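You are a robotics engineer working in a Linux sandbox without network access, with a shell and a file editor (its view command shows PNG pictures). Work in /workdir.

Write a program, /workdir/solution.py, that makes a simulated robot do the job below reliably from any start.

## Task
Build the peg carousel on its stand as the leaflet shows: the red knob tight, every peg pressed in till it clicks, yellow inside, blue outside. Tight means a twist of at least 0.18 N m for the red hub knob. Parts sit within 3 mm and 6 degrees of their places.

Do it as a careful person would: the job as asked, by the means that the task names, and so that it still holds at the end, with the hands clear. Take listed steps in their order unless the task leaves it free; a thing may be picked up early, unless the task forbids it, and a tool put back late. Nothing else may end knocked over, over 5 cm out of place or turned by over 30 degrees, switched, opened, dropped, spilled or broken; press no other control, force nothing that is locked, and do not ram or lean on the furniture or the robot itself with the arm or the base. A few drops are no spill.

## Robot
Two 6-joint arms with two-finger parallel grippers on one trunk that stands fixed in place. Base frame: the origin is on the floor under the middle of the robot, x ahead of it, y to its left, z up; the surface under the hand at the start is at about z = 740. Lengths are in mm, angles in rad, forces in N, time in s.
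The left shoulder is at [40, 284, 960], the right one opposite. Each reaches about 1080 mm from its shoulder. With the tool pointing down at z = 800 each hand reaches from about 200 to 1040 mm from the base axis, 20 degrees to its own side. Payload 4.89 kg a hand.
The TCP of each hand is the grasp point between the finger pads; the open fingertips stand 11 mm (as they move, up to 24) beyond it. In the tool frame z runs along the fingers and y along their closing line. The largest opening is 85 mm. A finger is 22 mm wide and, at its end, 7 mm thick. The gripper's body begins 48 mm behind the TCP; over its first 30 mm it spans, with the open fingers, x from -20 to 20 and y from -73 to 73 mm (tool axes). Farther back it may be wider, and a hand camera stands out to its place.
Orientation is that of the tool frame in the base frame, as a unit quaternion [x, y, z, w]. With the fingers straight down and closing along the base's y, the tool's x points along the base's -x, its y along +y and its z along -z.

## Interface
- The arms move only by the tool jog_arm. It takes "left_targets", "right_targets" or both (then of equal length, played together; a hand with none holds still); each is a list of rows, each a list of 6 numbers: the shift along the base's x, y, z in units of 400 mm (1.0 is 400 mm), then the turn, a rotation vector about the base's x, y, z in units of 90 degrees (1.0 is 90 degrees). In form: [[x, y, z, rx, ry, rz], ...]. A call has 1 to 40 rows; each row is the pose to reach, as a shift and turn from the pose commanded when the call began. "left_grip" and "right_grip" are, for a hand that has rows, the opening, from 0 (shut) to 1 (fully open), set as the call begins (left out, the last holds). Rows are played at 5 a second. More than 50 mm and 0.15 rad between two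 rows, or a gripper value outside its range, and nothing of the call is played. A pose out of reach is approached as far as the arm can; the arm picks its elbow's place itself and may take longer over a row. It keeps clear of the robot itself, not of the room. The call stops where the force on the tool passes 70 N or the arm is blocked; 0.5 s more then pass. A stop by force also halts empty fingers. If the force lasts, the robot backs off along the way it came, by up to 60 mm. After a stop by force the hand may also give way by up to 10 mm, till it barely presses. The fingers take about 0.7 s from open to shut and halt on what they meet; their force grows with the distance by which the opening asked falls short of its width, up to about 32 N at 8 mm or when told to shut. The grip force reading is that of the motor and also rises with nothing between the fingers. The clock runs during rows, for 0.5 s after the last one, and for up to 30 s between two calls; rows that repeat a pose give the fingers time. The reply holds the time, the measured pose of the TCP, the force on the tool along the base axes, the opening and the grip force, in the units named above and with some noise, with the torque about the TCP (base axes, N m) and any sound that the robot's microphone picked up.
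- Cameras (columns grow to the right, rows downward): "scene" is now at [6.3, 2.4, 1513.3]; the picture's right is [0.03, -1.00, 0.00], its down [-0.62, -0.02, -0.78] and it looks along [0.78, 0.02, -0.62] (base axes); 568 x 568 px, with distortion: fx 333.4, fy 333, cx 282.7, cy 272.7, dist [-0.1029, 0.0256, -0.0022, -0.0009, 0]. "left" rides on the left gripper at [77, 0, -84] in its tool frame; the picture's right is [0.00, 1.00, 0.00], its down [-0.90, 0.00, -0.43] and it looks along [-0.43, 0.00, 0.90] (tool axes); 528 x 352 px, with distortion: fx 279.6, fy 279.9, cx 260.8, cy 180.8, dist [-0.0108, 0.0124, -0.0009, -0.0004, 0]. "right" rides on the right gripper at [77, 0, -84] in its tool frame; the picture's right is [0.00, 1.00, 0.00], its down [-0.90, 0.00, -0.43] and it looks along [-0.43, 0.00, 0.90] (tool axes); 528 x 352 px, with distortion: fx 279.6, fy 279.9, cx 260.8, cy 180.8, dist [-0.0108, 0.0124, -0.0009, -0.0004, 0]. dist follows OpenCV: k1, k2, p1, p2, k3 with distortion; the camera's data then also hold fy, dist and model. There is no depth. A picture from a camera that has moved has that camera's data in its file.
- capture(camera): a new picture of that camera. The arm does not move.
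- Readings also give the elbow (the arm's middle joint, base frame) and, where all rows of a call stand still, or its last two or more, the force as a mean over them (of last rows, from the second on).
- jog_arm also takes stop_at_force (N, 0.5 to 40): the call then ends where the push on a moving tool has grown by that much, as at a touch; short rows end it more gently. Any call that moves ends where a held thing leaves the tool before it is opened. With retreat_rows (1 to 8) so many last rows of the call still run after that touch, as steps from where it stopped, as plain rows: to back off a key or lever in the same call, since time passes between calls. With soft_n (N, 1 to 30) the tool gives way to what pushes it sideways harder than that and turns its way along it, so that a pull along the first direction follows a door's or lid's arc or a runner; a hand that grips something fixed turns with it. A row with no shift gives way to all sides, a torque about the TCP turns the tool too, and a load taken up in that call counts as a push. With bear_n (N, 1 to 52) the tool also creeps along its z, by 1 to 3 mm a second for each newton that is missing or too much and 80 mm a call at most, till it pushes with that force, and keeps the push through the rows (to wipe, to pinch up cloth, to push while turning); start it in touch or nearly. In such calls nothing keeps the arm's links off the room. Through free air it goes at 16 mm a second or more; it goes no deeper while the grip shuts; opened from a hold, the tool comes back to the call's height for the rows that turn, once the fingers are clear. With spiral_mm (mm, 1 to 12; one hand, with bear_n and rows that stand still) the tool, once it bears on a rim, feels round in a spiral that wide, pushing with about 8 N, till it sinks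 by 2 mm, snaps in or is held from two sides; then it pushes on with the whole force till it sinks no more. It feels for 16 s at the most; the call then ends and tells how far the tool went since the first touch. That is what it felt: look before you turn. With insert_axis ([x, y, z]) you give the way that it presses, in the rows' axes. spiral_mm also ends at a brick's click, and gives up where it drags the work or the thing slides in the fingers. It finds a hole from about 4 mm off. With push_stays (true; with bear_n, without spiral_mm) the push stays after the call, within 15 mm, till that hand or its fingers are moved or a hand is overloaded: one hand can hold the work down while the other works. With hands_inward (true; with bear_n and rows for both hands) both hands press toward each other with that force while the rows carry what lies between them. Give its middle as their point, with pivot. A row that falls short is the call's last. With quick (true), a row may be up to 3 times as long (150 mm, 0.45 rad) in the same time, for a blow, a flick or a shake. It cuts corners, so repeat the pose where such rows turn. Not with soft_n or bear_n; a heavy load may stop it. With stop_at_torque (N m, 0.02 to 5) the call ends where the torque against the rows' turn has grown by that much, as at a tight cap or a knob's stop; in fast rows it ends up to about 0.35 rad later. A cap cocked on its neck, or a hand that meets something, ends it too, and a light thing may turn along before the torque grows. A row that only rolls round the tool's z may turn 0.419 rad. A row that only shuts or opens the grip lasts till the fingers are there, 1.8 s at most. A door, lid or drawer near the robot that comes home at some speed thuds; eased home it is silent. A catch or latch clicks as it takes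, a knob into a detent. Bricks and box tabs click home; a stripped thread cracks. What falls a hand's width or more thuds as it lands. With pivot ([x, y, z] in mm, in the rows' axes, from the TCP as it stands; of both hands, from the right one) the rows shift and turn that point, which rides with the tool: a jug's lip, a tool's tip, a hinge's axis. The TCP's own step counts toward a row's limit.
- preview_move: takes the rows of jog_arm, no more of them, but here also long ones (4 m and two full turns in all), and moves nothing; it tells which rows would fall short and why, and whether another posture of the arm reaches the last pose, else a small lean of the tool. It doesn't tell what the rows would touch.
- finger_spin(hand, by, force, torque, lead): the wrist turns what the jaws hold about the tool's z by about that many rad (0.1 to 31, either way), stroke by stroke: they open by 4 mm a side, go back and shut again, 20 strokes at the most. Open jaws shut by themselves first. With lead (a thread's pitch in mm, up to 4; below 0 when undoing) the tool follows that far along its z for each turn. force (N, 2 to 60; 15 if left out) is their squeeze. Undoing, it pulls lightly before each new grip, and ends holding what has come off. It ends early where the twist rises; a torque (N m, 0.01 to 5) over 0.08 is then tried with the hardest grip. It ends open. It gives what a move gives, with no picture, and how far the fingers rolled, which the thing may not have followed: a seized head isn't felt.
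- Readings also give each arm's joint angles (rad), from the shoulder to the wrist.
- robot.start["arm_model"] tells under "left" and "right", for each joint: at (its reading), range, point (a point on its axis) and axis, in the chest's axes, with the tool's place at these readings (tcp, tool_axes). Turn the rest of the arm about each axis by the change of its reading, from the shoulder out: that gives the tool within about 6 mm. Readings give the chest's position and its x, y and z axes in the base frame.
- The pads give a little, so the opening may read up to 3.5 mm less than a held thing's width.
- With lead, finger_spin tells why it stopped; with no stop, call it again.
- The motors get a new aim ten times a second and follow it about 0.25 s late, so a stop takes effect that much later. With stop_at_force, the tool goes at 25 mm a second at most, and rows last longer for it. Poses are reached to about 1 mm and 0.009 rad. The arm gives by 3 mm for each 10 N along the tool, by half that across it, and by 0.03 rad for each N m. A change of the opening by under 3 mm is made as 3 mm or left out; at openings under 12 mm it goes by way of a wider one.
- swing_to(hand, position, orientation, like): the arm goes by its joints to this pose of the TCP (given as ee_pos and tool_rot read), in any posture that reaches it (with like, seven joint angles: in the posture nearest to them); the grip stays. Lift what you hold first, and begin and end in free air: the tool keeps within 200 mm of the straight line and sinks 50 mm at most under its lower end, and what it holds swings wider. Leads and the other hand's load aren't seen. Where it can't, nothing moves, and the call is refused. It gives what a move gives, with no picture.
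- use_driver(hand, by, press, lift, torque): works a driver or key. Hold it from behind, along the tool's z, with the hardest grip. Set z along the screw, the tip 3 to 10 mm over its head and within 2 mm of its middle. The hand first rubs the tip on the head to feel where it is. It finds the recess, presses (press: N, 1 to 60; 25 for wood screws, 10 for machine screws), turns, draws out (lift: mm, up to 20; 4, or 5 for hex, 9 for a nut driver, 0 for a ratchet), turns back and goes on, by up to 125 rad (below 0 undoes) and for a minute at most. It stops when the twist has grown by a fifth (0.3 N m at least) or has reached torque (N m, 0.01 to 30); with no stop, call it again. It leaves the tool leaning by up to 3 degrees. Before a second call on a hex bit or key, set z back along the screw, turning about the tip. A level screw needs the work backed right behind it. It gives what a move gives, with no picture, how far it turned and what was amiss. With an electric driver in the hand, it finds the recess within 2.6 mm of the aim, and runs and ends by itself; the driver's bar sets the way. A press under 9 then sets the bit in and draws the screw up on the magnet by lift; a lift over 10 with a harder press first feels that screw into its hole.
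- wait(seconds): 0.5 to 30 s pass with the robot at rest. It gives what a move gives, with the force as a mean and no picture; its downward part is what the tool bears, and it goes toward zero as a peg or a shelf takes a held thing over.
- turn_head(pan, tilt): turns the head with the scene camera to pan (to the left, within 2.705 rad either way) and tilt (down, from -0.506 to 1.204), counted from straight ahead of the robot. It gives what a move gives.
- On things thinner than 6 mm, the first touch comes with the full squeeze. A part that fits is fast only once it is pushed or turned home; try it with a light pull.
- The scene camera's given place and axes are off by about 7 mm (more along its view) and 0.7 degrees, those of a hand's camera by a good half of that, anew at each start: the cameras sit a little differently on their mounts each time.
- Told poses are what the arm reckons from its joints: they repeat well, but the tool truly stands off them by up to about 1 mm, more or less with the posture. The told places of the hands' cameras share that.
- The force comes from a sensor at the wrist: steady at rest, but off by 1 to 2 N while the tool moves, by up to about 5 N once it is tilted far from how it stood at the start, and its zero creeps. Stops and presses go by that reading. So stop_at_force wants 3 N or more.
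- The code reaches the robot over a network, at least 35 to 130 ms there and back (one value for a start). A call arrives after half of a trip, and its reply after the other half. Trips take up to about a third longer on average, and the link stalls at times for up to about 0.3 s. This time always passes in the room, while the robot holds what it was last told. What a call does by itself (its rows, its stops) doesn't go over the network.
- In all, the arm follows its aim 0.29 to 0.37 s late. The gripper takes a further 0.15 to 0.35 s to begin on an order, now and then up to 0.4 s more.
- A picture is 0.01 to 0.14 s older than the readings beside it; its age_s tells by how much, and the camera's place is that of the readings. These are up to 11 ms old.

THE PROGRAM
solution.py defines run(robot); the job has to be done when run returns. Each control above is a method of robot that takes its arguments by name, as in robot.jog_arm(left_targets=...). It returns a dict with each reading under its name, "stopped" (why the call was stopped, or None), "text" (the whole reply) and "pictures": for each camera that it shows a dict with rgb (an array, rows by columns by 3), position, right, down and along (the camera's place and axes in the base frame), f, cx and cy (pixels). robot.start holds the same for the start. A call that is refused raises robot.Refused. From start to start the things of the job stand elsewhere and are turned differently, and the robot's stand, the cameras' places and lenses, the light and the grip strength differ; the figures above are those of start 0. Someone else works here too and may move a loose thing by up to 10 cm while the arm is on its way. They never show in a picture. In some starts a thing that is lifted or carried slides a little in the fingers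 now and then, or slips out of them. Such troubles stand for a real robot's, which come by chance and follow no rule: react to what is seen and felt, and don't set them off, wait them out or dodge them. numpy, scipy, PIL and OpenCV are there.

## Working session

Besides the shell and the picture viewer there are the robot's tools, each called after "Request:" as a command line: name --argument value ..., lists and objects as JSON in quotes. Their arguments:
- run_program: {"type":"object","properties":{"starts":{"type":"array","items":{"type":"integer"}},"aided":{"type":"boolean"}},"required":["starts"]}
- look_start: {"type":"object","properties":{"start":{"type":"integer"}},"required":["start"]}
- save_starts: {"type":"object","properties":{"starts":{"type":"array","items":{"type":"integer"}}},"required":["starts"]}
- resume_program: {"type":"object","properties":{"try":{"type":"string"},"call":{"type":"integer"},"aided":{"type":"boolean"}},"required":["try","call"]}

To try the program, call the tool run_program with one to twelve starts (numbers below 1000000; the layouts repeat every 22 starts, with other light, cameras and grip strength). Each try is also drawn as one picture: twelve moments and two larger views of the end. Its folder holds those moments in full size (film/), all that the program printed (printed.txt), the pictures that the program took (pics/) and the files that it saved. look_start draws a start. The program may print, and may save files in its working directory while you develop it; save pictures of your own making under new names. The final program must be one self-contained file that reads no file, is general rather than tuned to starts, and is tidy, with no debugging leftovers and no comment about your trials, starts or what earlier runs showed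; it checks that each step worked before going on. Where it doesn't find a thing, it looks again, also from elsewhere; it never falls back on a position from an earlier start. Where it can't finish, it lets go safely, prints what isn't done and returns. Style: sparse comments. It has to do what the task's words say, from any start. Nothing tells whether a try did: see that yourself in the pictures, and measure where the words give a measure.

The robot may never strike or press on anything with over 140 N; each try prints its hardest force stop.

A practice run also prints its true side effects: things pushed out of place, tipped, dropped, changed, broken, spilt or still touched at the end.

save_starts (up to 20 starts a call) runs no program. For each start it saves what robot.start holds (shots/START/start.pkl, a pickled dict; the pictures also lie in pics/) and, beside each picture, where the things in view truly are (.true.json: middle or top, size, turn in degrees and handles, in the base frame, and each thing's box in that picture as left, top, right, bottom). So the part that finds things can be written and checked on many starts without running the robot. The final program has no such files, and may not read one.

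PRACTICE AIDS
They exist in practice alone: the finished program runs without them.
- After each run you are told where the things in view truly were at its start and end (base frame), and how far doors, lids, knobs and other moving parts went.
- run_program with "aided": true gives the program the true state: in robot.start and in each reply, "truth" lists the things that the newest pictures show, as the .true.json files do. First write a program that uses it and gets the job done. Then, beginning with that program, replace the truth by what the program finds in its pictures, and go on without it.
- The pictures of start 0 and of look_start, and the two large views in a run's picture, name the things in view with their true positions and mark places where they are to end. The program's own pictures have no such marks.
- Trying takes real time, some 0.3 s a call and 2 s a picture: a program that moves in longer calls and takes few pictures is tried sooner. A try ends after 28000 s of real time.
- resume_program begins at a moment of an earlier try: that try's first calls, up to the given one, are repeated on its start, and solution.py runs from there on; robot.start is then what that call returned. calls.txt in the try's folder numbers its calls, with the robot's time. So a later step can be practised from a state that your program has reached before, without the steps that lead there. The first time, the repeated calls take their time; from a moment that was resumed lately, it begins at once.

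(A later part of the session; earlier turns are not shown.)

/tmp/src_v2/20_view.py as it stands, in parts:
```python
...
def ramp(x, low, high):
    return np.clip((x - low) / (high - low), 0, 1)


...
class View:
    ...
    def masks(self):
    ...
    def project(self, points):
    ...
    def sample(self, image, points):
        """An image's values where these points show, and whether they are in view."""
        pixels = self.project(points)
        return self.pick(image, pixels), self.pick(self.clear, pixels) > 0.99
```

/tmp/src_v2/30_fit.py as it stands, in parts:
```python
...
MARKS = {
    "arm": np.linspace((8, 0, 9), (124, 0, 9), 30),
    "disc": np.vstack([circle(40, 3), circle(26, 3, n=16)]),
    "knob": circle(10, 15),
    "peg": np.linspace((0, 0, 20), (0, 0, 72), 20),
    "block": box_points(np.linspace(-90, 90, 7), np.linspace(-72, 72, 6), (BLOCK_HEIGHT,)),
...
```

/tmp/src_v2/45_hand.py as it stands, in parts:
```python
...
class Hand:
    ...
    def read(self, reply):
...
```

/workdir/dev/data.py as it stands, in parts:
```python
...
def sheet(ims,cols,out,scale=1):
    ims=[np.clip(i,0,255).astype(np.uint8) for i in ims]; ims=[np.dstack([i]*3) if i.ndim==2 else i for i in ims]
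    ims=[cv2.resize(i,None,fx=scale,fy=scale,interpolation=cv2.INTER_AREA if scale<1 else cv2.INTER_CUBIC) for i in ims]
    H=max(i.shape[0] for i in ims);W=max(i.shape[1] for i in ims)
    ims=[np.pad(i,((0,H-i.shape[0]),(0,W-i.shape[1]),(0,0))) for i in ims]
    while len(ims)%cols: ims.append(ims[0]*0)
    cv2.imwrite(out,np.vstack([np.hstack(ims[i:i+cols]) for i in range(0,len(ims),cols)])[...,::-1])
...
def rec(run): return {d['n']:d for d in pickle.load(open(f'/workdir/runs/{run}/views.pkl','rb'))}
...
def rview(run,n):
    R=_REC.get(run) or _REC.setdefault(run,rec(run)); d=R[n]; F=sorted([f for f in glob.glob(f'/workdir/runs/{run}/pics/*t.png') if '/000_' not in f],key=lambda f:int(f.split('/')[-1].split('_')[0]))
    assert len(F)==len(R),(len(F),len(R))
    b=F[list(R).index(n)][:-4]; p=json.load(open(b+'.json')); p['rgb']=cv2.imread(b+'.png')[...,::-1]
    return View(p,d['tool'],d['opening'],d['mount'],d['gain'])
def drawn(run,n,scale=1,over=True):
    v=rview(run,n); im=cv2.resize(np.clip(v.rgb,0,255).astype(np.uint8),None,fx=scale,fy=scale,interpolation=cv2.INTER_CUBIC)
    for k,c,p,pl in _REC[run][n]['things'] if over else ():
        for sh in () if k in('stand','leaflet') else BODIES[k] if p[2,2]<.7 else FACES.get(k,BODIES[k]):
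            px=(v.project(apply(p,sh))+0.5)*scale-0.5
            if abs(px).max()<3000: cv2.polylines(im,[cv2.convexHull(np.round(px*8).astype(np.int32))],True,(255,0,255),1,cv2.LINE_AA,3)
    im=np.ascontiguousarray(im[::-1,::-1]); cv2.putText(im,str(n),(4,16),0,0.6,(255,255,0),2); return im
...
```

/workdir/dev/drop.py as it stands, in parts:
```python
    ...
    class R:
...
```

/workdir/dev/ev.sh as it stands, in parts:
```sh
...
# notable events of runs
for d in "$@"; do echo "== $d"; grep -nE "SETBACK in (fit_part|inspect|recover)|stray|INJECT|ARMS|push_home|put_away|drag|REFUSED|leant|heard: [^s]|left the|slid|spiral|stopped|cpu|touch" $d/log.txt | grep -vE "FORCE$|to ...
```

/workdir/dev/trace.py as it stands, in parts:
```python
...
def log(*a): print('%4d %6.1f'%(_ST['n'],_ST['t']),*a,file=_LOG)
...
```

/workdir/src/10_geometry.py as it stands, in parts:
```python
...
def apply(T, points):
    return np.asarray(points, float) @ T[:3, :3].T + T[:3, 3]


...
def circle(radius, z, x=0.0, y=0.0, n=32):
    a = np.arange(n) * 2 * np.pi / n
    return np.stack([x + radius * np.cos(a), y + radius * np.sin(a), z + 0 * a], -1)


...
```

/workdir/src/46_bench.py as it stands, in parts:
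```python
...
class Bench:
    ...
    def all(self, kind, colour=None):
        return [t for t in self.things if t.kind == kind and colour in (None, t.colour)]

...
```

```bash
cd /workdir && for s in 4 6 10 11; do echo "== $s"; grep -E "INJECT|notice_stray|SETBACK in (fit_part|recover|inspect)|left the tool|drag|put_away" runs/014_start$s/log.txt | grep -v injected | sed 's/notice_stray missing//; s/SETBACK in//; s/  */ /g' | cut -c1-130 | uniq -c -f2 | sed 's/^ *1 //'; done
```

```text
== 4
 52 96.7 INJECT white arm at [676.42 361.12 870.42]
 96 164.5 INJECT white arm at [916.71 393.45 869.27]
 141 246.3 INJECT white arm at [752.52 129.92 910.24]
 149 259.8 [] last white arm rest 1 [817.63 115.27 849.35] rpy[ 89.5 5.8 163.4]
 189 323.8 INJECT white arm at [934.58 283.53 917.73]
 219 375.2 INJECT teal disc at [ 968.07 -112.18 918.2 ]
 262 455.0 INJECT red knob at [779.99 -11.88 884.4 ]
 350 775.1 INJECT yellow peg at [ 836.7 -166.78 974. ]
 362 797.2 [] last yellow peg rest 1 [1002.94 -279.38 748.75] rpy[-175.1 88.2 -13.6]
 391 859.1 [] last yellow peg rest 1 [692.32 -74.85 749.15] rpy[175.7 87.5 55. ]
 471 1000.0 INJECT yellow peg at [ 760.94 -154.88 908.83]
 481 1025.0 [] last yellow peg rest 2 [ 801.02 -142.24 747.6 ] rpy[ 92.3 0.3 -179.6]
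 505 1079.0 [] last yellow peg rest 2 [640.11 259.28 746.8 ] rpy[ 90.5 -0.1 120.2]
      3  541 1158.8 fit_part the yellow peg is not where it was
 603 1302.8 [('peg', 'yellow')] last yellow peg rest 0 [ 749.67 -308.27 745.85] rpy[ 0.5 -0.2 -64.5]
 719 1523.3 fit_part no yellow peg can be found and reached
 768 1643.3 [('peg', 'yellow')] last yellow peg rest 0 [926.18 57.12 834.93] rpy[ 0. 0. -22.]
 770 1648.9 fit_part no yellow peg can be found and reached
 825 1794.9 fit_part the yellow peg is not where it was
 850 1856.4 fit_part the fingers did not close on the yellow peg
      3  875 1916.4 fit_part the yellow peg is not where it was
== 6
 66 112.8 INJECT white arm at [901.95 272.57 881. ]
 157 262.6 INJECT teal disc at [1019.44 -215. 904.59]
 199 335.2 INJECT red knob at [ 689.45 -131.47 877.6 ]
 225 392.1 fit_part the red knob is not where it was
 244 452.9 fit_part the red knob has come off its post
 258 480.6 [] last red knob rest 2 [786.78 -3.68 867.3 ] rpy[ 180. 1.5 -141.7]
      4  276 523.0 fit_part the red knob is not where it was
== 10
 59 116.5 INJECT white arm at [844.75 163.15 870.53]
 67 132.1 [] last white arm rest 0 [821.17 112.09 828.96] rpy[-0. 0.2 67.9]
 93 172.4 INJECT white arm at [799.11 304.8 919.95]
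 121 215.4 INJECT white arm at [905.05 357.84 919.62]
 149 260.0 INJECT white arm at [936.06 257.86 922.03]
 166 285.0 drag 
 184 319.4 INJECT white arm at [720.52 292.97 871.37]
 213 365.9 INJECT white arm at [757.3 269.84 923.86]
 244 422.7 INJECT teal disc at [985.6 -41.27 918.45]
 286 494.5 INJECT red knob at [660.24 -64.41 875.4 ]
      6  343 662.2 fit_part no red knob can be found and reached
== 11
 72 130.2 fit_part the white arm is not where it was
 151 268.9 INJECT teal disc at [ 998.33 -179.39 917.98]
 194 342.4 INJECT red knob at [730.21 -78.58 880.9 ]
 244 604.3 INJECT yellow peg at [ 784.47 -216.9 898.53]
 309 708.0 INJECT yellow peg at [ 847.6 -132.15 911.14]
 317 722.0 [] last yellow peg rest 2 [ 882.18 -202.74 746.12] rpy[ 90.7 0. -173.2]
 338 759.6 [] last yellow peg rest 2 [ 635.44 -423.26 746.32] rpy[90.6 0. 59.7]
 394 856.3 INJECT yellow peg at [827.92 132.5 969.44]
 402 871.2 [] last yellow peg rest 1 [827.72 84.52 855.77] rpy[-179. 70.4 -133.1]
 404 875.5 fit_part the yellow peg is not where it was
 412 890.7 [] last yellow peg rest 1 [827.77 84.92 855.82] rpy[-179.1 70.2 -133.5]
 432 927.0 [] last yellow peg rest 1 [719.48 223.94 749.64] rpy[-175.2 86.1 -115.4]
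      3  458 982.2 [('peg', 'yellow')] last yellow peg rest 0 [836.59 -57.35 834.91] rpy[ 0. 0. 91.5]
 563 1207.1 fit_part no yellow peg can be found and reached
 580 1255.9 fit_part the yellow peg is not where it was
      2  592 1284.7 [('peg', 'yellow')] last yellow peg rest 0 [836.85 -56.6 834.91] rpy[ 0. 0. 91.5]
 624 1365.2 fit_part the yellow peg is not where it was
      3  636 1394.0 [('peg', 'yellow')] last yellow peg rest 0 [836.85 -56.6 834.91] rpy[ 0. 0. 91.5]
 694 1548.5 fit_part no yellow peg can be found and reached
 709 1591.2 fit_part the yellow peg is not where it was
      2  721 1620.4 [('peg', 'yellow')] last yellow peg rest 0 [836.85 -56.6 834.91] rpy[ 0. 0. 91.5]
 753 1702.7 fit_part the yellow peg is not where it was
      3  765 1731.7 [('peg', 'yellow')] last yellow peg rest 0 [836.85 -56.6 834.91] rpy[ 0. 0. 91.5]
 823 1886.1 fit_part no yellow peg can be found and reached
```

```bash
cd /workdir && cat > dev/lg.sh <<'E'
#!/bin/bash
# lg.sh run from to [pattern to drop]
awk -v a=$2 -v b=$3 '$1>=a && $1<=b' /workdir/runs/$1/log.txt | grep -vE "look (left|right)|${4:-zzzz}" | sed 's/  */ /g; s/^ *//; s/^\([0-9]*\) [0-9.]* /\1 /' | cut -c1-${W:-170}
E
chmod +x dev/lg.sh; dev/lg.sh 014_start4 505 556 "jog_"; echo; dev/lg.sh 014_start11 432 460 "jog_"; python3 - <<'E'
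exec(open('/workdir/dev/data.py').read())
print([n for n in rec('014_start4') if 505<n<545],[n for n in rec('014_start11') if 430<n<460])
E
```

```text
505 notice loose {'arm': 0, 'disc': 0, 'knob': 0, 'peg': 8}
505 notice loose {'arm': 0, 'disc': 0, 'knob': 0, 'peg': 8}
505 notice loose {'arm': 0, 'disc': 0, 'knob': 0, 'peg': 8}
505 notice_stray missing [] last yellow peg rest 2 [640.11 259.28 746.8 ] rpy[ 90.5 -0.1 120.2]
505 pick left yellow peg rest 2 [640.11 259.28 746.8 ] rpy[ 90.5 -0.1 120.2] lean -55
507 fit peg share 0.96 moved [0.09 0.01 0.72] rpy[ 0. 0. -0.]
511 fit peg share 0.84 moved [-0.08 -0. -0.41] rpy[-0. -0.2 0. ]
512 set_down [ 759.69 -188.59 746. ] rpy[ 0. 0. 70.5]
515 check_grip 
515 fit peg share 0.84 moved [ 0.04 -0.1 0. ] rpy[-0. 0. -0.]
515 slip_on [ 759.69 -188.59 746. ] rpy[ 0. 0. 70.5]
517 lower HEIGHT 0.6
519 search 
523 notice loose {'arm': 0, 'disc': 0, 'knob': 0, 'peg': 8}
523 spot_stray False
525 notice loose {'arm': 0, 'disc': 0, 'knob': 0, 'peg': 8}
525 spot_stray False
527 notice loose {'arm': 0, 'disc': 0, 'knob': 0, 'peg': 8}
527 spot_stray False
529 notice loose {'arm': 0, 'disc': 0, 'knob': 0, 'peg': 8}
529 spot_stray False
531 notice loose {'arm': 0, 'disc': 0, 'knob': 0, 'peg': 8}
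531 spot_stray [ 757.61 -170.26 740. ] rpy[ 0. 0. 90.]
537 notice loose {'arm': 0, 'disc': 0, 'knob': 0, 'peg': 8}
537 notice loose {'arm': 0, 'disc': 0, 'knob': 0, 'peg': 9}
537 notice loose {'arm': 0, 'disc': 0, 'knob': 0, 'peg': 9}
537 pick left yellow peg rest 0 [ 759.15 -188.23 745.91] rpy[ 0.6 0.9 -64.5] lean 4
541 fit peg share 0.46 moved [ 0.39 2.95 -0.02] rpy[-0. 0. 0.]
541 SETBACK in pick the yellow peg is not where it was
541 SETBACK in fit_part the yellow peg is not where it was
541 recover 
541 search 
545 notice loose {'arm': 0, 'disc': 0, 'knob': 0, 'peg': 8}
545 spot_stray False
547 notice loose {'arm': 0, 'disc': 0, 'knob': 0, 'peg': 8}
547 spot_stray False
549 notice loose {'arm': 0, 'disc': 0, 'knob': 0, 'peg': 8}
549 spot_stray False
551 notice loose {'arm': 0, 'disc': 0, 'knob': 0, 'peg': 8}
551 spot_stray False
553 notice loose {'arm': 0, 'disc': 0, 'knob': 0, 'peg': 8}
553 spot_stray [ 757.03 -169.93 740. ] rpy[ 0. 0. 85.]

432 notice loose {'arm': 0, 'disc': 0, 'knob': 0, 'peg': 8}
432 notice loose {'arm': 0, 'disc': 0, 'knob': 0, 'peg': 8}
432 notice loose {'arm': 0, 'disc': 0, 'knob': 0, 'peg': 8}
432 notice_stray missing [] last yellow peg rest 1 [719.48 223.94 749.64] rpy[-175.2 86.1 -115.4]
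432 pick left yellow peg rest 1 [719.48 223.94 749.64] rpy[-175.2 86.1 -115.4] lean -59
434 fit peg share 0.84 moved [-0.03 -0.31 0.41] rpy[0.1 0. 0. ]
438 fit peg share 0.87 moved [ 0.02 -0.47 -0.27] rpy[-0.5 -0. -0. ]
439 set_down [ 706.89 -191.49 746. ] rpy[ 0. 0. -22.6]
442 check_grip 
442 fit peg share 0.77 moved [-0.22 0.38 0. ] rpy[ 0. 0. -0.]
442 slip_on [ 706.89 -191.49 746. ] rpy[ 0. 0. -22.6]
444 lower HEIGHT 1.4
446 search 
450 notice loose {'arm': 0, 'disc': 0, 'knob': 0, 'peg': 8}
450 spot_stray False
452 notice loose {'arm': 0, 'disc': 0, 'knob': 0, 'peg': 8}
452 spot_stray [ 709.43 -192.09 740. ] rpy[ 0. 0. 155.]
458 notice loose {'arm': 0, 'disc': 0, 'knob': 0, 'peg': 8}
458 notice loose {'arm': 0, 'disc': 0, 'knob': 0, 'peg': 8}
458 notice loose {'arm': 0, 'disc': 0, 'knob': 0, 'peg': 8}
458 notice_stray missing [('peg', 'yellow')] last yellow peg rest 0 [836.59 -57.35 834.91] rpy[ 0. 0. 91.5]
460 notice loose {'arm': 0, 'disc': 0, 'knob': 0, 'peg': 8}
460 spot_stray False
[507, 511, 515, 523, 525, 527, 529, 531, 533, 535, 537, 541] [432, 434, 438, 442, 450, 452, 454, 456, 458]
```

```bash
cd /workdir && W=200 dev/lg.sh 014_start6 199 280 "notice loose|_grip': 1.0|recover|search"; python3 - <<'E'
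exec(open('/workdir/dev/data.py').read())
for n,d in rec('014_start6').items():
    if n>199: print(n,[(e['centre'],e['yaw'],e['tilt']) for e in d.get('truth',[]) if 'knob' in e['name']],end='; ')
E
```

```text
199 jog_ l 1 {'left_grip': 0.0} p [690.0, -131.7, 894.0] F [0.0, 0.2, -1.4] o 0.0 
199 INJECT red knob at [ 689.45 -131.47 877.6 ]
199 SETBACK in fit_part injected
200 jog_ l 22 p [531.3, 509.1, 1112.4] F [0.4, 0.3, -0.8] o 0.0 
201 jog_ l 8 p [399.8, 560.3, 1099.7] F [0.2, 0.3, -0.8] o 0.0 
203 spot_stray False
205 spot_stray False
207 fit_part ('knob', 'red') =====
207 pick right red knob rest 0 [ 891.89 -152.9 740. ] rpy[ 0. 0. 17.] lean -20
208 jog_ r 22 {'right_grip': 0.53} p [897.0, -168.6, 800.6] F [0.5, -1.0, -0.1] o 45.1 
209 jog_ r 1 {'right_grip': 0.53} p [897.1, -168.7, 800.7] F [0.3, -0.8, -0.2] o 45.1 
210 fit knob share 0.57 moved [3.12 1.86 0. ] rpy[ 0. 0. -1.]
211 jog_ r 1 p [899.0, -167.0, 800.4] F [0.0, -1.4, -0.3] o 45.1 
212 jog_ r 2 {'stop_at_force': 6} p [896.0, -155.8, 771.0] F [0.1, -1.6, 0.0] o 45.1 
213 jog_ r 1 {'right_grip': 0.0} p [895.9, -155.9, 771.0] F [0.0, -1.8, 0.2] o 32.3 
214 fit knob share 0.00 moved [0. 0. 0.] rpy[0. 0. 0.]
215 jog_ r 2 {'stop_at_force': 20} p [895.9, -156.0, 792.7] F [0.0, -1.2, -1.0] o 32.3 
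215 set_down [ 623.34 -154.89 740. ] rpy[ 0. 0. 90.]
216 jog_ r 22 p [630.0, -154.0, 928.6] F [1.0, 0.4, -0.5] o 32.3 
217 jog_ r 6 p [629.7, -155.2, 793.0] F [0.8, 0.0, -0.5] o 32.3 
218 check_grip 
218 fit knob share 0.42 moved [-0.12 -0.22 -0. ] rpy[-0. -0. 0.2]
218 fit knob share 0.90 moved [ 1.14 -0.57 -6.46] rpy[ 3.7 -5.1 0.3]
219 jog_ r 2 {'stop_at_force': 4} p [626.4, -152.0, 772.2] F [0.4, 0.3, 0.1] o 32.3 stopped in row 2 (right hand): FORCE
219 lower HEIGHT -5.1
220 jog_ r 1 {'right_grip': 0.53} p [626.3, -153.4, 772.0] F [0.4, 0.3, -0.1] o 45.1 
221 jog_ r 3 p [635.8, -150.6, 801.9] F [0.5, -0.3, -1.3] o 45.1 
221 pick left red knob rest 0 [ 623.34 -154.89 740. ] rpy[ 0. 0. 90.] lean 0
222 jog_ r 20 p [400.2, -560.7, 1099.6] F [0.7, -0.5, -0.3] o 45.1 
223 jog_ l 22 {'left_grip': 0.53} p [691.8, 38.5, 972.5] F [0.0, 0.3, -1.4] o 44.7 
224 jog_ l 12 {'left_grip': 0.53} p [623.0, -155.4, 798.8] F [0.1, 0.1, -0.5] o 44.7 
225 fit knob share 0.54 moved [2.85 1.73 0. ] rpy[ 0. 0. -3.5]
225 SETBACK in pick the red knob is not where it was
225 SETBACK in fit_part the red knob is not where it was
226 jog_ l 22 p [608.8, 409.9, 1087.6] F [0.4, 0.3, -1.4] o 44.7 
227 jog_ l 12 p [400.4, 559.7, 1100.0] F [0.4, 0.2, -1.7] o 44.7 
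229 fit_part ('knob', 'red') =====
229 pick left red knob rest 0 [ 622.6 -154.73 740. ] rpy[ 0. 0. -2.8] lean 0
230 jog_ r 18 p [399.9, -560.4, 1100.1] F [0.6, -0.4, -0.2] o 85.3 
231 jog_ l 22 {'left_grip': 0.53} p [690.5, 38.0, 973.1] F [-0.3, 0.8, -1.0] o 44.7 
232 jog_ l 12 {'left_grip': 0.53} p [622.8, -154.4, 798.5] F [-0.1, 0.1, -0.4] o 44.7 
233 fit knob share 0.59 moved [-1.32 2.78 0. ] rpy[0. 0. 1.6]
234 jog_ l 1 p [621.4, -152.4, 798.9] F [0.0, 0.0, -1.0] o 44.7 
235 jog_ l 2 {'stop_at_force': 6} p [621.5, -151.4, 768.2] F [0.6, 0.4, -0.7] o 44.7 
236 jog_ l 1 {'left_grip': 0.0} p [621.5, -151.4, 768.3] F [0.6, 0.3, -0.2] o 31.9 
237 fit knob share 0.44 moved [-2.11 1.29 0. ] rpy[0. 0. 5.3]
238 jog_ l 2 {'stop_at_force': 20} p [621.3, -151.6, 790.5] F [0.2, 0.4, -1.7] o 31.9 
239 jog_ l 14 p [823.9, 10.5, 911.2] F [-0.3, -0.4, -1.2] o 31.9 
240 check_grip 
240 fit knob share 0.50 moved [ 0.2 0.06 -0. ] rpy[-0. -0. -2.3]
240 fit knob share 0.71 moved [ 1.16 -0.72 -2.95] rpy[ 0.8 1.8 -2. ]
240 fit_pose share 0.96 moved [-0.09 0.54 0. ] rpy[0. 0. 0.] 
240 slip_on [823.51 10.63 861.2 ] rpy[ 0. 0. 17.1]
241 jog_ l 1 p [820.9, 11.7, 908.7] F [-0.1, 0.3, -0.9] o 31.9 
242 jog_ l 2 {'stop_at_force': 5} p [820.8, 11.7, 902.1] F [0.3, 0.4, 0.2] o 31.9 stopped in row 2 (left hand): FORCE
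242 lower HEIGHT 9.8
242 tighten 
243 fing l 0 {'by': 12.5, 'torque': 0.3, 'lead': 1.25} p [820.7, 11.6, 899.2] F [-0.2, 0.4, -1.0] o 0.0 fingers rolled: 2.793 | strokes: 2 | stopped: the grip shut on nothing
244 fit knob share 0.00 moved [0. 0. 0.] rpy[ 0. 0. -0.]
244 SETBACK in tighten the red knob has come off its post
244 SETBACK in fit_part the red knob has come off its post
245 jog_ l 1 p [820.7, 11.6, 899.2] F [0.1, 0.3, -1.3] o 0.0 
246 jog_ l 1 {'left_grip': 0.06} p [820.7, 11.6, 899.2] F [-0.2, 0.3, -1.3] o 6.1 
247 jog_ l 5 p [819.7, 11.5, 940.9] F [-0.4, 0.1, -1.6] o 6.1 
249 spot_stray [796.26 -13.72 828.2 ] rpy[0. 0. 0.]
250 jog_ l 22 p [407.1, 558.9, 1101.9] F [0.6, 0.1, -1.2] o 85.3 
251 jog_ l 2 p [399.8, 560.0, 1099.9] F [0.9, -0.1, -1.1] o 85.3 
258 notice_stray missing [] last red knob rest 2 [786.78 -3.68 867.3 ] rpy[ 180. 1.5 -141.7]
258 fit_part ('knob', 'red') =====
258 pick right red knob rest 2 [786.78 -3.68 867.3 ] rpy[ 180. 1.5 -141.7] lean 1
259 jog_ r 12 {'right_grip': 0.53} p [786.4, -4.5, 907.0] F [0.0, -0.8, 0.0] o 45.1 
260 fit knob share 0.94 moved [ 0.04 0.22 -0. ] rpy[ 0. -0. 0.3]
261 jog_ r 1 p [786.4, -4.6, 906.9] F [0.2, -0.5, -0.3] o 45.1 
262 jog_ r 2 {'stop_at_force': 6} p [786.3, -3.8, 877.1] F [0.2, -0.6, 0.1] o 45.1 
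263 jog_ r 1 {'right_grip': 0.0} p [785.9, -4.0, 877.3] F [-0.4, -0.5, 0.1] o 32.3 
264 fit knob share 0.94 moved [ 0.72 0.34 -0.02] rpy[-0. 0. -0.]
265 jog_ r 2 {'stop_at_force': 20} p [785.8, -3.6, 899.0] F [-0.4, -0.5, -1.0] o 32.3 
265 set_down [623.51 160.63 758. ] rpy[-180. 0. -120.]
266 jog_ r 19 p [624.2, 160.5, 790.1] F [0.0, -0.7, 0.0] o 32.3 
267 check_grip 
267 fit knob share 0.98 moved [-0.05 -0.14 -0. ] rpy[-0. 0. 0.]
268 jog_ r 2 {'stop_at_force': 4} p [623.3, 160.5, 768.1] F [-0.2, -0.9, 1.1] o 32.3 stopped in row 2 (right hand): FORCE
268 lower HEIGHT 0.1
269 jog_ r 1 {'right_grip': 0.53} p [623.3, 160.4, 768.1] F [-0.1, -0.8, 0.0] o 45.1 
270 jog_ r 3 p [623.4, 160.3, 798.5] F [0.0, -0.3, -0.7] o 45.1 
271 jog_ r 22 p [621.0, -394.3, 1085.5] F [-0.4, -0.2, -0.6] o 45.1 
272 jog_ r 13 p [400.5, -559.4, 1100.1] F [0.5, -0.2, -0.3] o 45.1 
274 pick left red knob rest 0 [622.89 160.95 740. ] rpy[ 0. 0. 14.5] lean 0
275 jog_ l 8 {'left_grip': 0.53} p [623.0, 161.4, 798.2] F [0.1, 0.4, -0.7] o 45.1 
276 fit knob share 0.52 moved [-1.47 1.85 0. ] rpy[0. 0. 6.5]
276 SETBACK in pick the red knob is not where it was
276 SETBACK in fit_part the red knob is not where it was
278 fit_part ('knob', 'red') =====
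278 pick left red knob rest 0 [622.87 160.62 740. ] rpy[ 0. 0. 14.2] lean 0
279 jog_ l 8 {'left_grip': 0.53} p [623.2, 161.4, 798.2] F [0.7, -0.4, -0.4] o 45.1 
280 fit knob share 0.51 moved [-0.68 1.68 0. ] rpy[0. 0. 2.8]
280 SETBACK in pick the red knob is not where it was
280 SETBACK in fit_part the red knob is not where it was
203 []; 205 []; 207 []; 210 []; 214 [([895.0, -151.0, 749.0], 173.0, 180)]; 218 [([625.0, -155.0, 772.0], -113.0, 180)]; 225 []; 229 []; 233 []; 237 [([623.0, -153.0, 749.0], -115.0, 180)]; 240 [([826.0, 9.0, 892.0], -96.0, 180)]; 244 [([787.0, -3.0, 858.0], 105.0, 180)]; 249 [([787.0, -3.0, 858.0], 105.0, 180)]; 254 [([787.0, -3.0, 858.0], 105.0, 180)]; 256 [([787.0, -3.0, 858.0], 105.0, 180)]; 258 [([787.0, -3.0, 858.0], 105.0, 180)]; 260 [([787.0, -3.0, 858.0], 105.0, 180)]; 264 [([786.0, -3.0, 858.0], 105.0, 180)]; 267 [([624.0, 161.0, 771.0], 127.0, 179)]; 274 [([623.0, 160.0, 749.0], 127.0, 180)]; 276 [([623.0, 160.0, 749.0], 127.0, 180)]; 278 [([623.0, 160.0, 749.0], 127.0, 180)]; 280 [([623.0, 160.0, 749.0], 127.0, 180)]; 282 [([623.0, 160.0, 749.0], 127.0, 180)]; 284 [([623.0, 160.0, 749.0], 127.0, 180)]; 286 [([623.0, 160.0, 749.0], 127.0, 180)]; 288 []; 
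```

```bash
cd /workdir && cat >> dev/data.py <<'E'
def crop(run,n,p,half=40,scale=3,over=False):
    v=rview(run,n); im=drawn(run,n,scale,over)[::-1,::-1]; c=np.round((v.project(np.array(p,float))+0.5)*scale).astype(int); h=int(half*scale)
    im=np.pad(im,((h,h),(h,h),(0,0))); c=np.clip(c,0,[im.shape[1]-2*h,im.shape[0]-2*h]); im=np.ascontiguousarray(im[c[1]:c[1]+2*h,c[0]:c[0]+2*h][::-1,::-1]); cv2.putText(im,str(n),(4,16),0,0.5,(255,255,0),1); return im
E
python3 - <<'E'
exec(open('/workdir/dev/data.py').read())
r='014_start6'; R=rec(r); ims=[]
for n,d in R.items():
    k=[t for t in d['things'] if t[0]=='knob']
    if n<199 and k:
        p=apply(k[0][2],(0,0,12)); v=rview(r,n)
        if v.sample(v.clear,p[None])[1][0] and np.linalg.norm(p-v.eye)<360: ims.append(crop(r,n,p))
ims=ims[-6:]
while len(ims)<6: ims.append(ims[0]*0)
ims+=[crop(r,207,(895,-151,749)),crop(r,210,(895,-151,749)),crop(r,225,(623,-153,749)),crop(r,229,(623,-153,749)),crop(r,237,(623,-153,749)),crop(r,258,(787,-3,858))]
sheet(ims,6,'/tmp/a.png')
E
```

```text
(no output)
```

View /tmp/a.png

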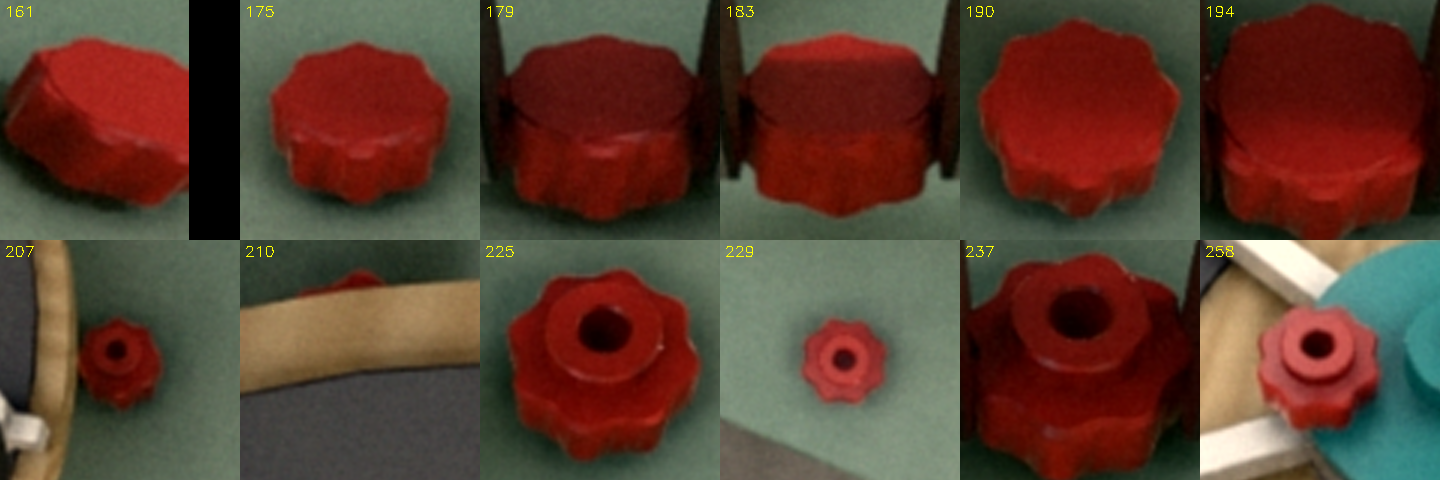

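```bash
cd /workdir && python3 - <<'E'
exec(open('/workdir/dev/data.py').read())
def ratio(v,pose,x,z):
    a,b=(np.median(v.sample(v.rgb[...,0],apply(pose,circle(r,z,x)))[0]) for r in (1.5,5.5)); return a/b
for r in ['013_start3','013_start5','013_start7','014_start4','014_start6','014_start10','014_start11']:
    R=rec(r); N=list(R); A=[];K=[]
    for n,nx in zip(N,N[1:]):
        if R[n]['opening']<80 or n>290: continue
        v=None
        for k,c,p,pl in R[nx]['things']:
            if k in('arm','knob') and not pl and p[2,2]>.99 and p[2,3]<742:
                v=v or rview(r,n)
                if not v.sample(v.clear,apply(p,MARKS[k]))[1].all() or np.linalg.norm(p[:3,3]-v.eye)>450: continue
                if v.sample(v.masks[c],apply(p,MARKS[k]))[0].mean()<.7: continue
                if k=='arm': A.append(min(ratio(v,p,x,16) for x in (71,131)))
                else: K.append(ratio(v,p,0,18))
    print(r,len(A),np.sort(A)[[0,len(A)//2,-3,-2,-1]],np.sort(K))
E
```

```text
013_start3 12 [0.05 0.19 0.23 0.24 0.39] [0.99 1.  ]
013_start5 11 [0.17 0.24 0.28 0.28 0.29] [1.   1.01 1.01]
013_start7 15 [0.17 0.25 0.35 0.37 0.49] [1. 1.]
014_start4 15 [0.09 0.15 0.21 0.21 0.22] [1. 1. 1.]
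014_start6 15 [0.02 0.15 0.17 0.18 0.21] [0.28 0.3  0.32 0.32 0.38 0.5  1.   1.01 1.01]
014_start10 33 [0.05 0.19 0.24 0.26 0.26] [0.99 0.99 1.   1.   1.01]
014_start11 14 [0.12 0.22 0.25 0.27 0.28] [1.   1.   1.   1.01]<stdin>:3: RuntimeWarning: invalid value encountered in scalar divide
```

```bash
cd /workdir && dev/lg.sh 014_start11 66 76 "notice loose|recover|search"; echo; dev/lg.sh 014_start4 350 420 "jog_|notice loose|recover|search|check_grip"; echo;  dev/lg.sh 014_start11 394 432 "jog_|notice loose|recover|search|check_grip"
```

```text
66 jog_ l 1 p [776.7, 2.9, 872.5] F [-0.4, -0.6, -0.4] o 12.0 
67 jog_ l 2 {'stop_at_force': 5} p [776.7, 2.8, 855.5] F [0.6, 0.6, 0.7] o 12.0 stopped in row 2 (left hand): FORCE
67 lower HEIGHT 0.1
67 leave 
68 jog_ l 1 {'left_grip': 0.24} p [776.7, 2.8, 855.5] F [0.5, 0.3, 0.3] o 19.9 
69 jog_ l 3 p [777.3, 2.2, 885.5] F [0.1, 0.3, 0.5] o 19.9 
70 fit arm share 0.95 moved [-0.1 -0.67 0. ] rpy[0. 0. 0.3]
70 fit_part ('arm', 'white') =====
70 pick left white arm rest 0 [853.91 344.25 740. ] rpy[ 0. 0. -90.8] lean 0
71 jog_ l 21 {'left_grip': 0.24} p [853.1, 301.3, 796.7] F [0.2, 0.0, 0.8] o 19.9 
72 fit arm share 0.00 moved [0. 0. 0.] rpy[ 0. 0. -0.]
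72 SETBACK in pick the white arm is not where it was
72 SETBACK in fit_part the white arm is not where it was
73 jog_ l 14 {'left_grip': 1.0} p [826.6, 279.7, 962.0] F [0.4, 0.4, -0.7] o 84.7 
74 fit_part ('arm', 'white') =====
74 pick left white arm rest 0 [812.31 411.67 740. ] rpy[ 0. 0. -88.7] lean 0
75 jog_ l 14 {'left_grip': 0.24} p [813.4, 368.8, 796.3] F [0.6, -0.2, 0.0] o 19.9 
76 fit arm share 0.98 moved [0.13 0.35 0. ] rpy[ 0. 0. -0.]

350 INJECT yellow peg at [ 836.7 -166.78 974. ]
350 SETBACK in fit_part injected
352 spot_stray False
354 spot_stray False
356 spot_stray [ 966.5 -266.46 740. ] rpy[ 0. 0. 160.]
362 notice_stray missing [] last yellow peg rest 1 [1002.94 -279.38 748.75] rpy[-175.1 88.2 -13.6]
362 fit_part ('peg', 'yellow') =====
362 pick right yellow peg rest 1 [1002.94 -279.38 748.75] rpy[-175.1 88.2 -13.6] lean 2
364 fit peg share 0.99 moved [ 0.02 -0.11 -0.59] rpy[0.1 0. 0. ]
368 fit peg share 0.93 moved [-0. -0.2 0.16] rpy[-0.4 -0. -0. ]
369 set_down [691.7 -74.01 747. ] rpy[120. 90. 0.]
372 fit peg share 0.96 moved [ 0. 0.12 -0.14] rpy[-0. 0. 0.]
373 lower HEIGHT 0.7
377 spot_stray False
379 spot_stray False
381 spot_stray False
384 spot_stray [ 672.96 -104.95 740. ] rpy[ 0. 0. 55.]
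391 notice_stray missing [] last yellow peg rest 1 [692.32 -74.85 749.15] rpy[175.7 87.5 55. ]
391 pick left yellow peg rest 1 [692.32 -74.85 749.15] rpy[175.7 87.5 55. ] lean -58
395 fit peg share 0.97 moved [-0. 0.49 0.12] rpy[-0.1 0. -0. ]
399 fit peg share 0.98 moved [ 0.02 0.02 -0.48] rpy[-0.5 0. -0. ]
400 set_down [ 750.22 -308.63 746. ] rpy[ 0. 0. -64.5]
403 fit peg share 0.00 moved [0. 0. 0.] rpy[0. 0. 0.]
403 fit peg share 0.00 moved [0. 0. 0.] rpy[0. 0. 0.]
403 slip_on [ 750.22 -308.63 746. ] rpy[ 0. 0. -64.5]
405 lower HEIGHT 0.6
411 pick right yellow peg rest 0 [ 836.41 -210.25 745.99] rpy[ 0.3 0. -64.5] lean -0
413 fit peg share 0.99 moved [-0.03 0.55 -0. ] rpy[0. 0. 0.]
417 fit peg share 0.95 moved [-0.08 -0.38 0. ] rpy[0. 0. 0.]

394 INJECT yellow peg at [827.92 132.5 969.44]
394 SETBACK in fit_part injected
396 spot_stray [856.92 106.65 828.11] rpy[ 0. 0. 60.]
402 notice_stray missing [] last yellow peg rest 1 [827.72 84.52 855.77] rpy[-179. 70.4 -133.1]
402 fit_part ('peg', 'yellow') =====
402 pick left yellow peg rest 1 [827.72 84.52 855.77] rpy[-179. 70.4 -133.1] lean -10
404 fit peg share 0.52 moved [ 0.08 0.08 -0.24] rpy[-0.4 -0. -0.2]
404 SETBACK in pick the yellow peg is not where it was
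404 SETBACK in fit_part the yellow peg is not where it was
406 spot_stray [854.68 107.95 828.11] rpy[ 0. 0. 55.]
412 notice_stray missing [] last yellow peg rest 1 [827.77 84.92 855.82] rpy[-179.1 70.2 -133.5]
412 fit_part ('peg', 'yellow') =====
412 pick left yellow peg rest 1 [827.77 84.92 855.82] rpy[-179.1 70.2 -133.5] lean -10
414 fit peg share 0.57 moved [ 0.17 -0.26 -0.47] rpy[-0.2 -0. -0.1]
418 fit peg share 0.92 moved [-0.2 -0.14 0.56] rpy[0. 0. 0.]
419 set_down [720.17 224.71 747. ] rpy[-60. 90. 0.]
421 fit peg share 0.95 moved [0. 0.03 0.12] rpy[0. 0. 0.]
422 lower HEIGHT -1.1
426 spot_stray [738.67 257.19 740. ] rpy[ 0. 0. 60.]
432 notice_stray missing [] last yellow peg rest 1 [719.48 223.94 749.64] rpy[-175.2 86.1 -115.4]
432 pick left yellow peg rest 1 [719.48 223.94 749.64] rpy[-175.2 86.1 -115.4] lean -59
```

```bash
cd /workdir && cat src/40_spot.py && python3 - <<'E'
exec(open('/workdir/dev/data.py').read())
sheet([drawn('014_start4',n,1,0) for n in (352,377,379)]+[drawn('014_start11',n,1,0) for n in (398,400,404)],3,'/tmp/a.png')
E
```

```text
def level_grid(centre, half, cell, z):
    steps = np.arange(-half, half + cell / 2, cell)
    x, y = np.meshgrid(centre[0] + steps, centre[1] + steps, indexing="ij")
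    return np.stack([x, y, z + 0 * x], -1)


def ring_kernel(cell, *bands):
    n = int(bands[-1][1] / cell) + 1
    r = cell * np.hypot(*np.mgrid[-n:n + 1, -n:n + 1])
    kernel = sum((r >= low) & (r <= high) for low, high in bands).astype(np.float32)
    return kernel / kernel.sum()


def spot_stand(views):
    """The place that looks most like two dark rings on wood, and how much."""
    cell, score = 4.0, 0.0
    grid = level_grid((700, 0), 900, cell, TABLE + STAND_HEIGHT)
    for view in views:
        rgb, seen = view.sample(view.rgb, grid)
        wood = (seen * ramp((rgb[..., 0] - rgb[..., 2]) / (rgb.max(-1) + 30), 0, 0.3)).astype(np.float32)
        score = score + cv2.filter2D(wood, -1, ring_kernel(cell, (55, 83), (106, 143)))
        score = score - cv2.filter2D(wood, -1, ring_kernel(cell, (0, 35), (89, 101), (149, 161)))
    best = np.unravel_index(score.argmax(), score.shape)
    return grid[best], score[best]


def peaks(score, least, apart):
    """Indices of the local maxima, the highest first."""
    found = np.argwhere((score >= cv2.dilate(score, np.ones((apart, apart), np.uint8))) & (score > least))
    return found[np.argsort(-score[tuple(found.T)])]


def ground_below(view, z, cell):
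    along = view.pose[:3, 2]
    centre = view.eye + along * (view.eye[2] - z) / max(-along[2], 0.5)
    return level_grid(centre, min(1.2 * np.linalg.norm(centre - view.eye), 420), cell, z)


def spot_arms(view, level):
    """Poses at which three dark holes in white rims lie in line as an arm's do."""
    grid = ground_below(view, level + EYE_HEIGHT, 1.0)
    tone, seen = view.sample(view.tone("white"), grid)
    rim = ring_kernel(1.0, (4.8, 6.6))
    bright = cv2.filter2D(tone, -1, rim)
    uneven = np.sqrt(np.maximum(cv2.filter2D(tone ** 2, -1, rim) - bright ** 2, 0))
    score = seen * (bright - uneven - cv2.filter2D(tone, -1, ring_kernel(1.0, (0, 2.3))))
    holes = grid[tuple(peaks(score, 20, 9)[:60].T)]
    inner, outer = SOCKETS.values()
    poses = []
    for eye, end in itertools.permutations(holes, 2):
        if abs(np.linalg.norm(end - eye) - outer) < 5:
            if np.linalg.norm(holes - eye - (end - eye) * inner / outer, axis=1).min() < 3:
                poses.append(flat(*eye[:2], level, np.arctan2(*(end - eye)[1::-1])))
    return poses


def spot_round(view, colour, radius, level, height):
    grid = ground_below(view, level + height / 2, 2.0)
    mask, seen = view.sample(view.masks[colour], grid)
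    score = cv2.filter2D(mask * seen, -1, ring_kernel(2.0, (0, radius)))
    score -= cv2.filter2D(mask * seen, -1, ring_kernel(2.0, (radius + 8, radius + 14)))
    return [flat(*grid[i, j, :2], level) for i, j in peaks(cv2.GaussianBlur(score, (0, 0), 2), 0.45, 21)[:3]]


def best_match(grid, image, template, yaws):
    """The score and the pose at which a template, a function of x and y, fits an image of the grid best."""
    patch, best = level_grid((0, 0), 260, grid[1, 0, 0] - grid[0, 0, 0], 0), (0.0, None)
    for yaw in yaws:
        kernel = np.float32(template(*apply(flat(0, 0, 0, -yaw), patch).transpose(2, 0, 1)[:2]))
        score = cv2.filter2D(np.float32(image), -1, kernel / abs(kernel).sum(), borderType=cv2.BORDER_CONSTANT)
        if score.max() > best[0]:
            best = (score.max(), flat(*grid[np.unravel_index(score.argmax(), score.shape)], yaw))
    return best


def spot_block(view, stand):
    def template(x, y):
        out = np.maximum(abs(x) - 100, abs(y) - 82)
        return -np.sign(out) * (abs(out) < 18)

    grid = ground_below(view, TABLE + BLOCK_HEIGHT, 4.0)
    block = np.maximum(view.masks["wood"], view.masks["blue"]) - view.masks["table"]
    for solid in SOLIDS["stand"]:
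        view.paint(block, apply(stand, corners(solid)), 0)
    mask, seen = view.sample(block, grid)
    if (mask * seen > 0.5).sum() < 900:
        return []
    score, pose = best_match(grid, mask * seen, template, np.arange(-90, 90, 4) * DEG)
    return [shifted(pose, -BLOCK_HEIGHT * UP)] if score > 0.45 else []


def spot_leaflet(grid, paper, table, facing):
    """The leaflet's lower edge is a long line with the table before it and paper behind."""
    def template(x, y):
        behind, before = (x > 2) & (x < 30), (x < -2) & (x > -26)
        return (abs(y) < 208) * (1.0 * behind - before) - behind * (abs(abs(y) - 232) < 16)

    score, pose = best_match(grid, paper - table, template, facing + np.arange(-40, 41, 2) * DEG)
    return pose if score > 0.45 else None


def spot_patch(grid, image, kind):
    """The score, up to 0.5, and the pose of the patch that is most like a part's size."""
    half_x, half_y = {"arm": (76, 7), "disc": (41, 41), "knob": (14, 14), "peg": (36, 7)}[kind]

    def template(x, y):
        out = np.maximum(abs(x) - half_x, abs(y) - half_y)
        inside, border = out <= 0, abs(out - 8) < 4
        return inside / inside.sum() - border / border.sum()

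    return best_match(grid, image, template, np.arange(0, 180, 5) * DEG)
```

View /tmp/a.png

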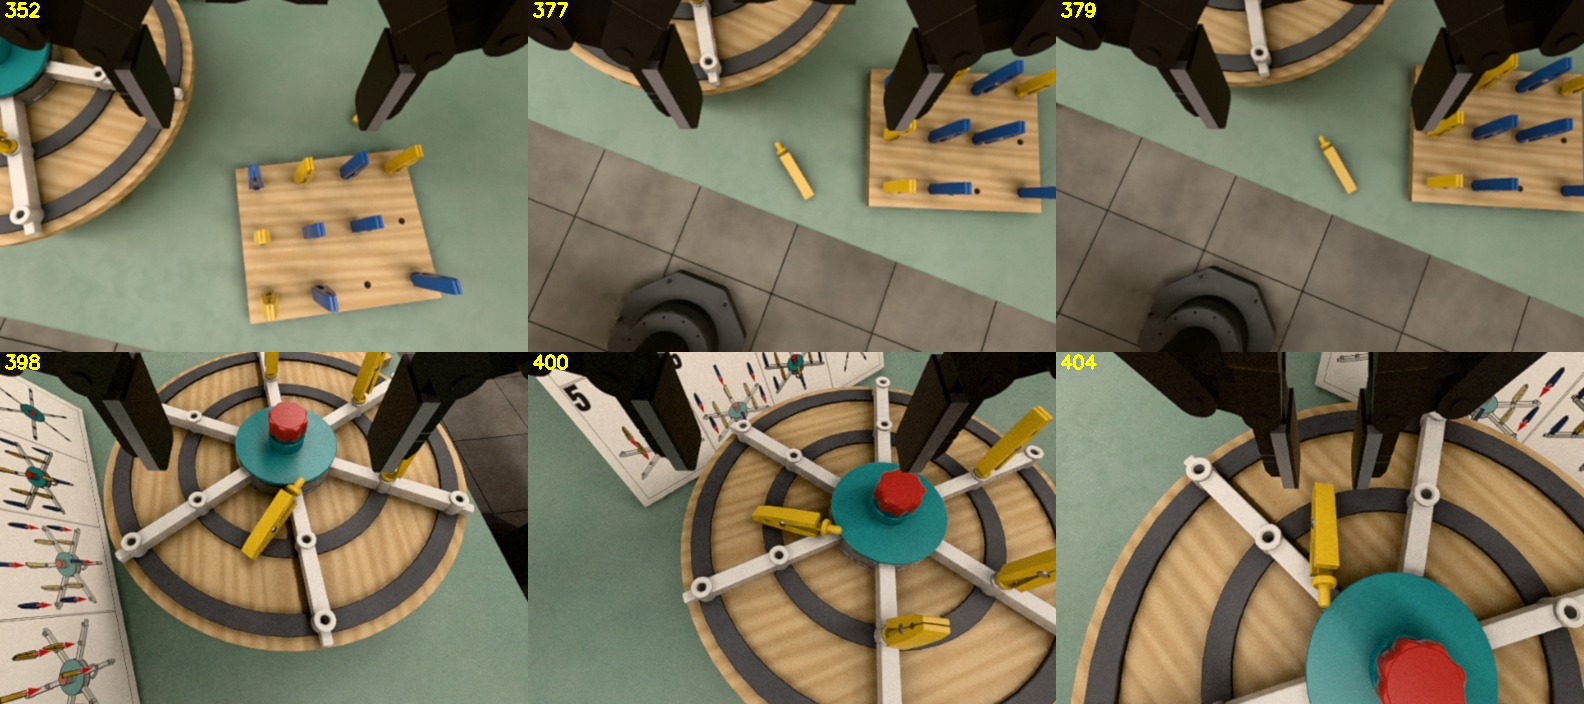

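```bash
cd /workdir && python3 - <<'E'
exec(open('/workdir/dev/data.py').read())
def rb(v):
    s=cv2.GaussianBlur(v.rgb,(0,0),0.7); return np.dstack([(s[...,k]-s[...,1])/(s.max(-1)+15) for k in(0,2)])
v=rview('014_start4',377); p=np.array([692.3,-74.8,755])+np.linspace(20,70,6)[:,None]*(np.cos(.52+np.pi),np.sin(.52+np.pi),0)
p=np.array([692.3,-74.8,755])+np.linspace(20,70,6)[:,None]*(np.cos(-2.1),np.sin(-2.1),0)
print(v.sample(rb(v),p)[0].T, v.sample(v.rgb,p)[0][2])
ims=[]
for r,n in [('014_start4',352),('014_start4',377),('014_start11',398),('014_start11',404),('013_start5',463),('013_start7',576),('013_start3',508),('014_start6',207)]:
    v=rview(r,n); x=rb(v); red,blue=x[...,0],x[...,1]
    new=ramp(-blue-red,0.14,0.22)*ramp(-blue,0.28,0.36)
    ims+=[np.dstack([v.masks['yellow'],new,v.masks['blue']])[::-1,::-1]*200+v.rgb[::-1,::-1]*0.2]
sheet(ims,4,'/tmp/a.png',0.75)
E
```

```text
[[ 0.19  0.19  0.19  0.18  0.18  0.18]
 [-0.38 -0.36 -0.35 -0.34 -0.34 -0.36]] [249.58 200.52 107.87]
```

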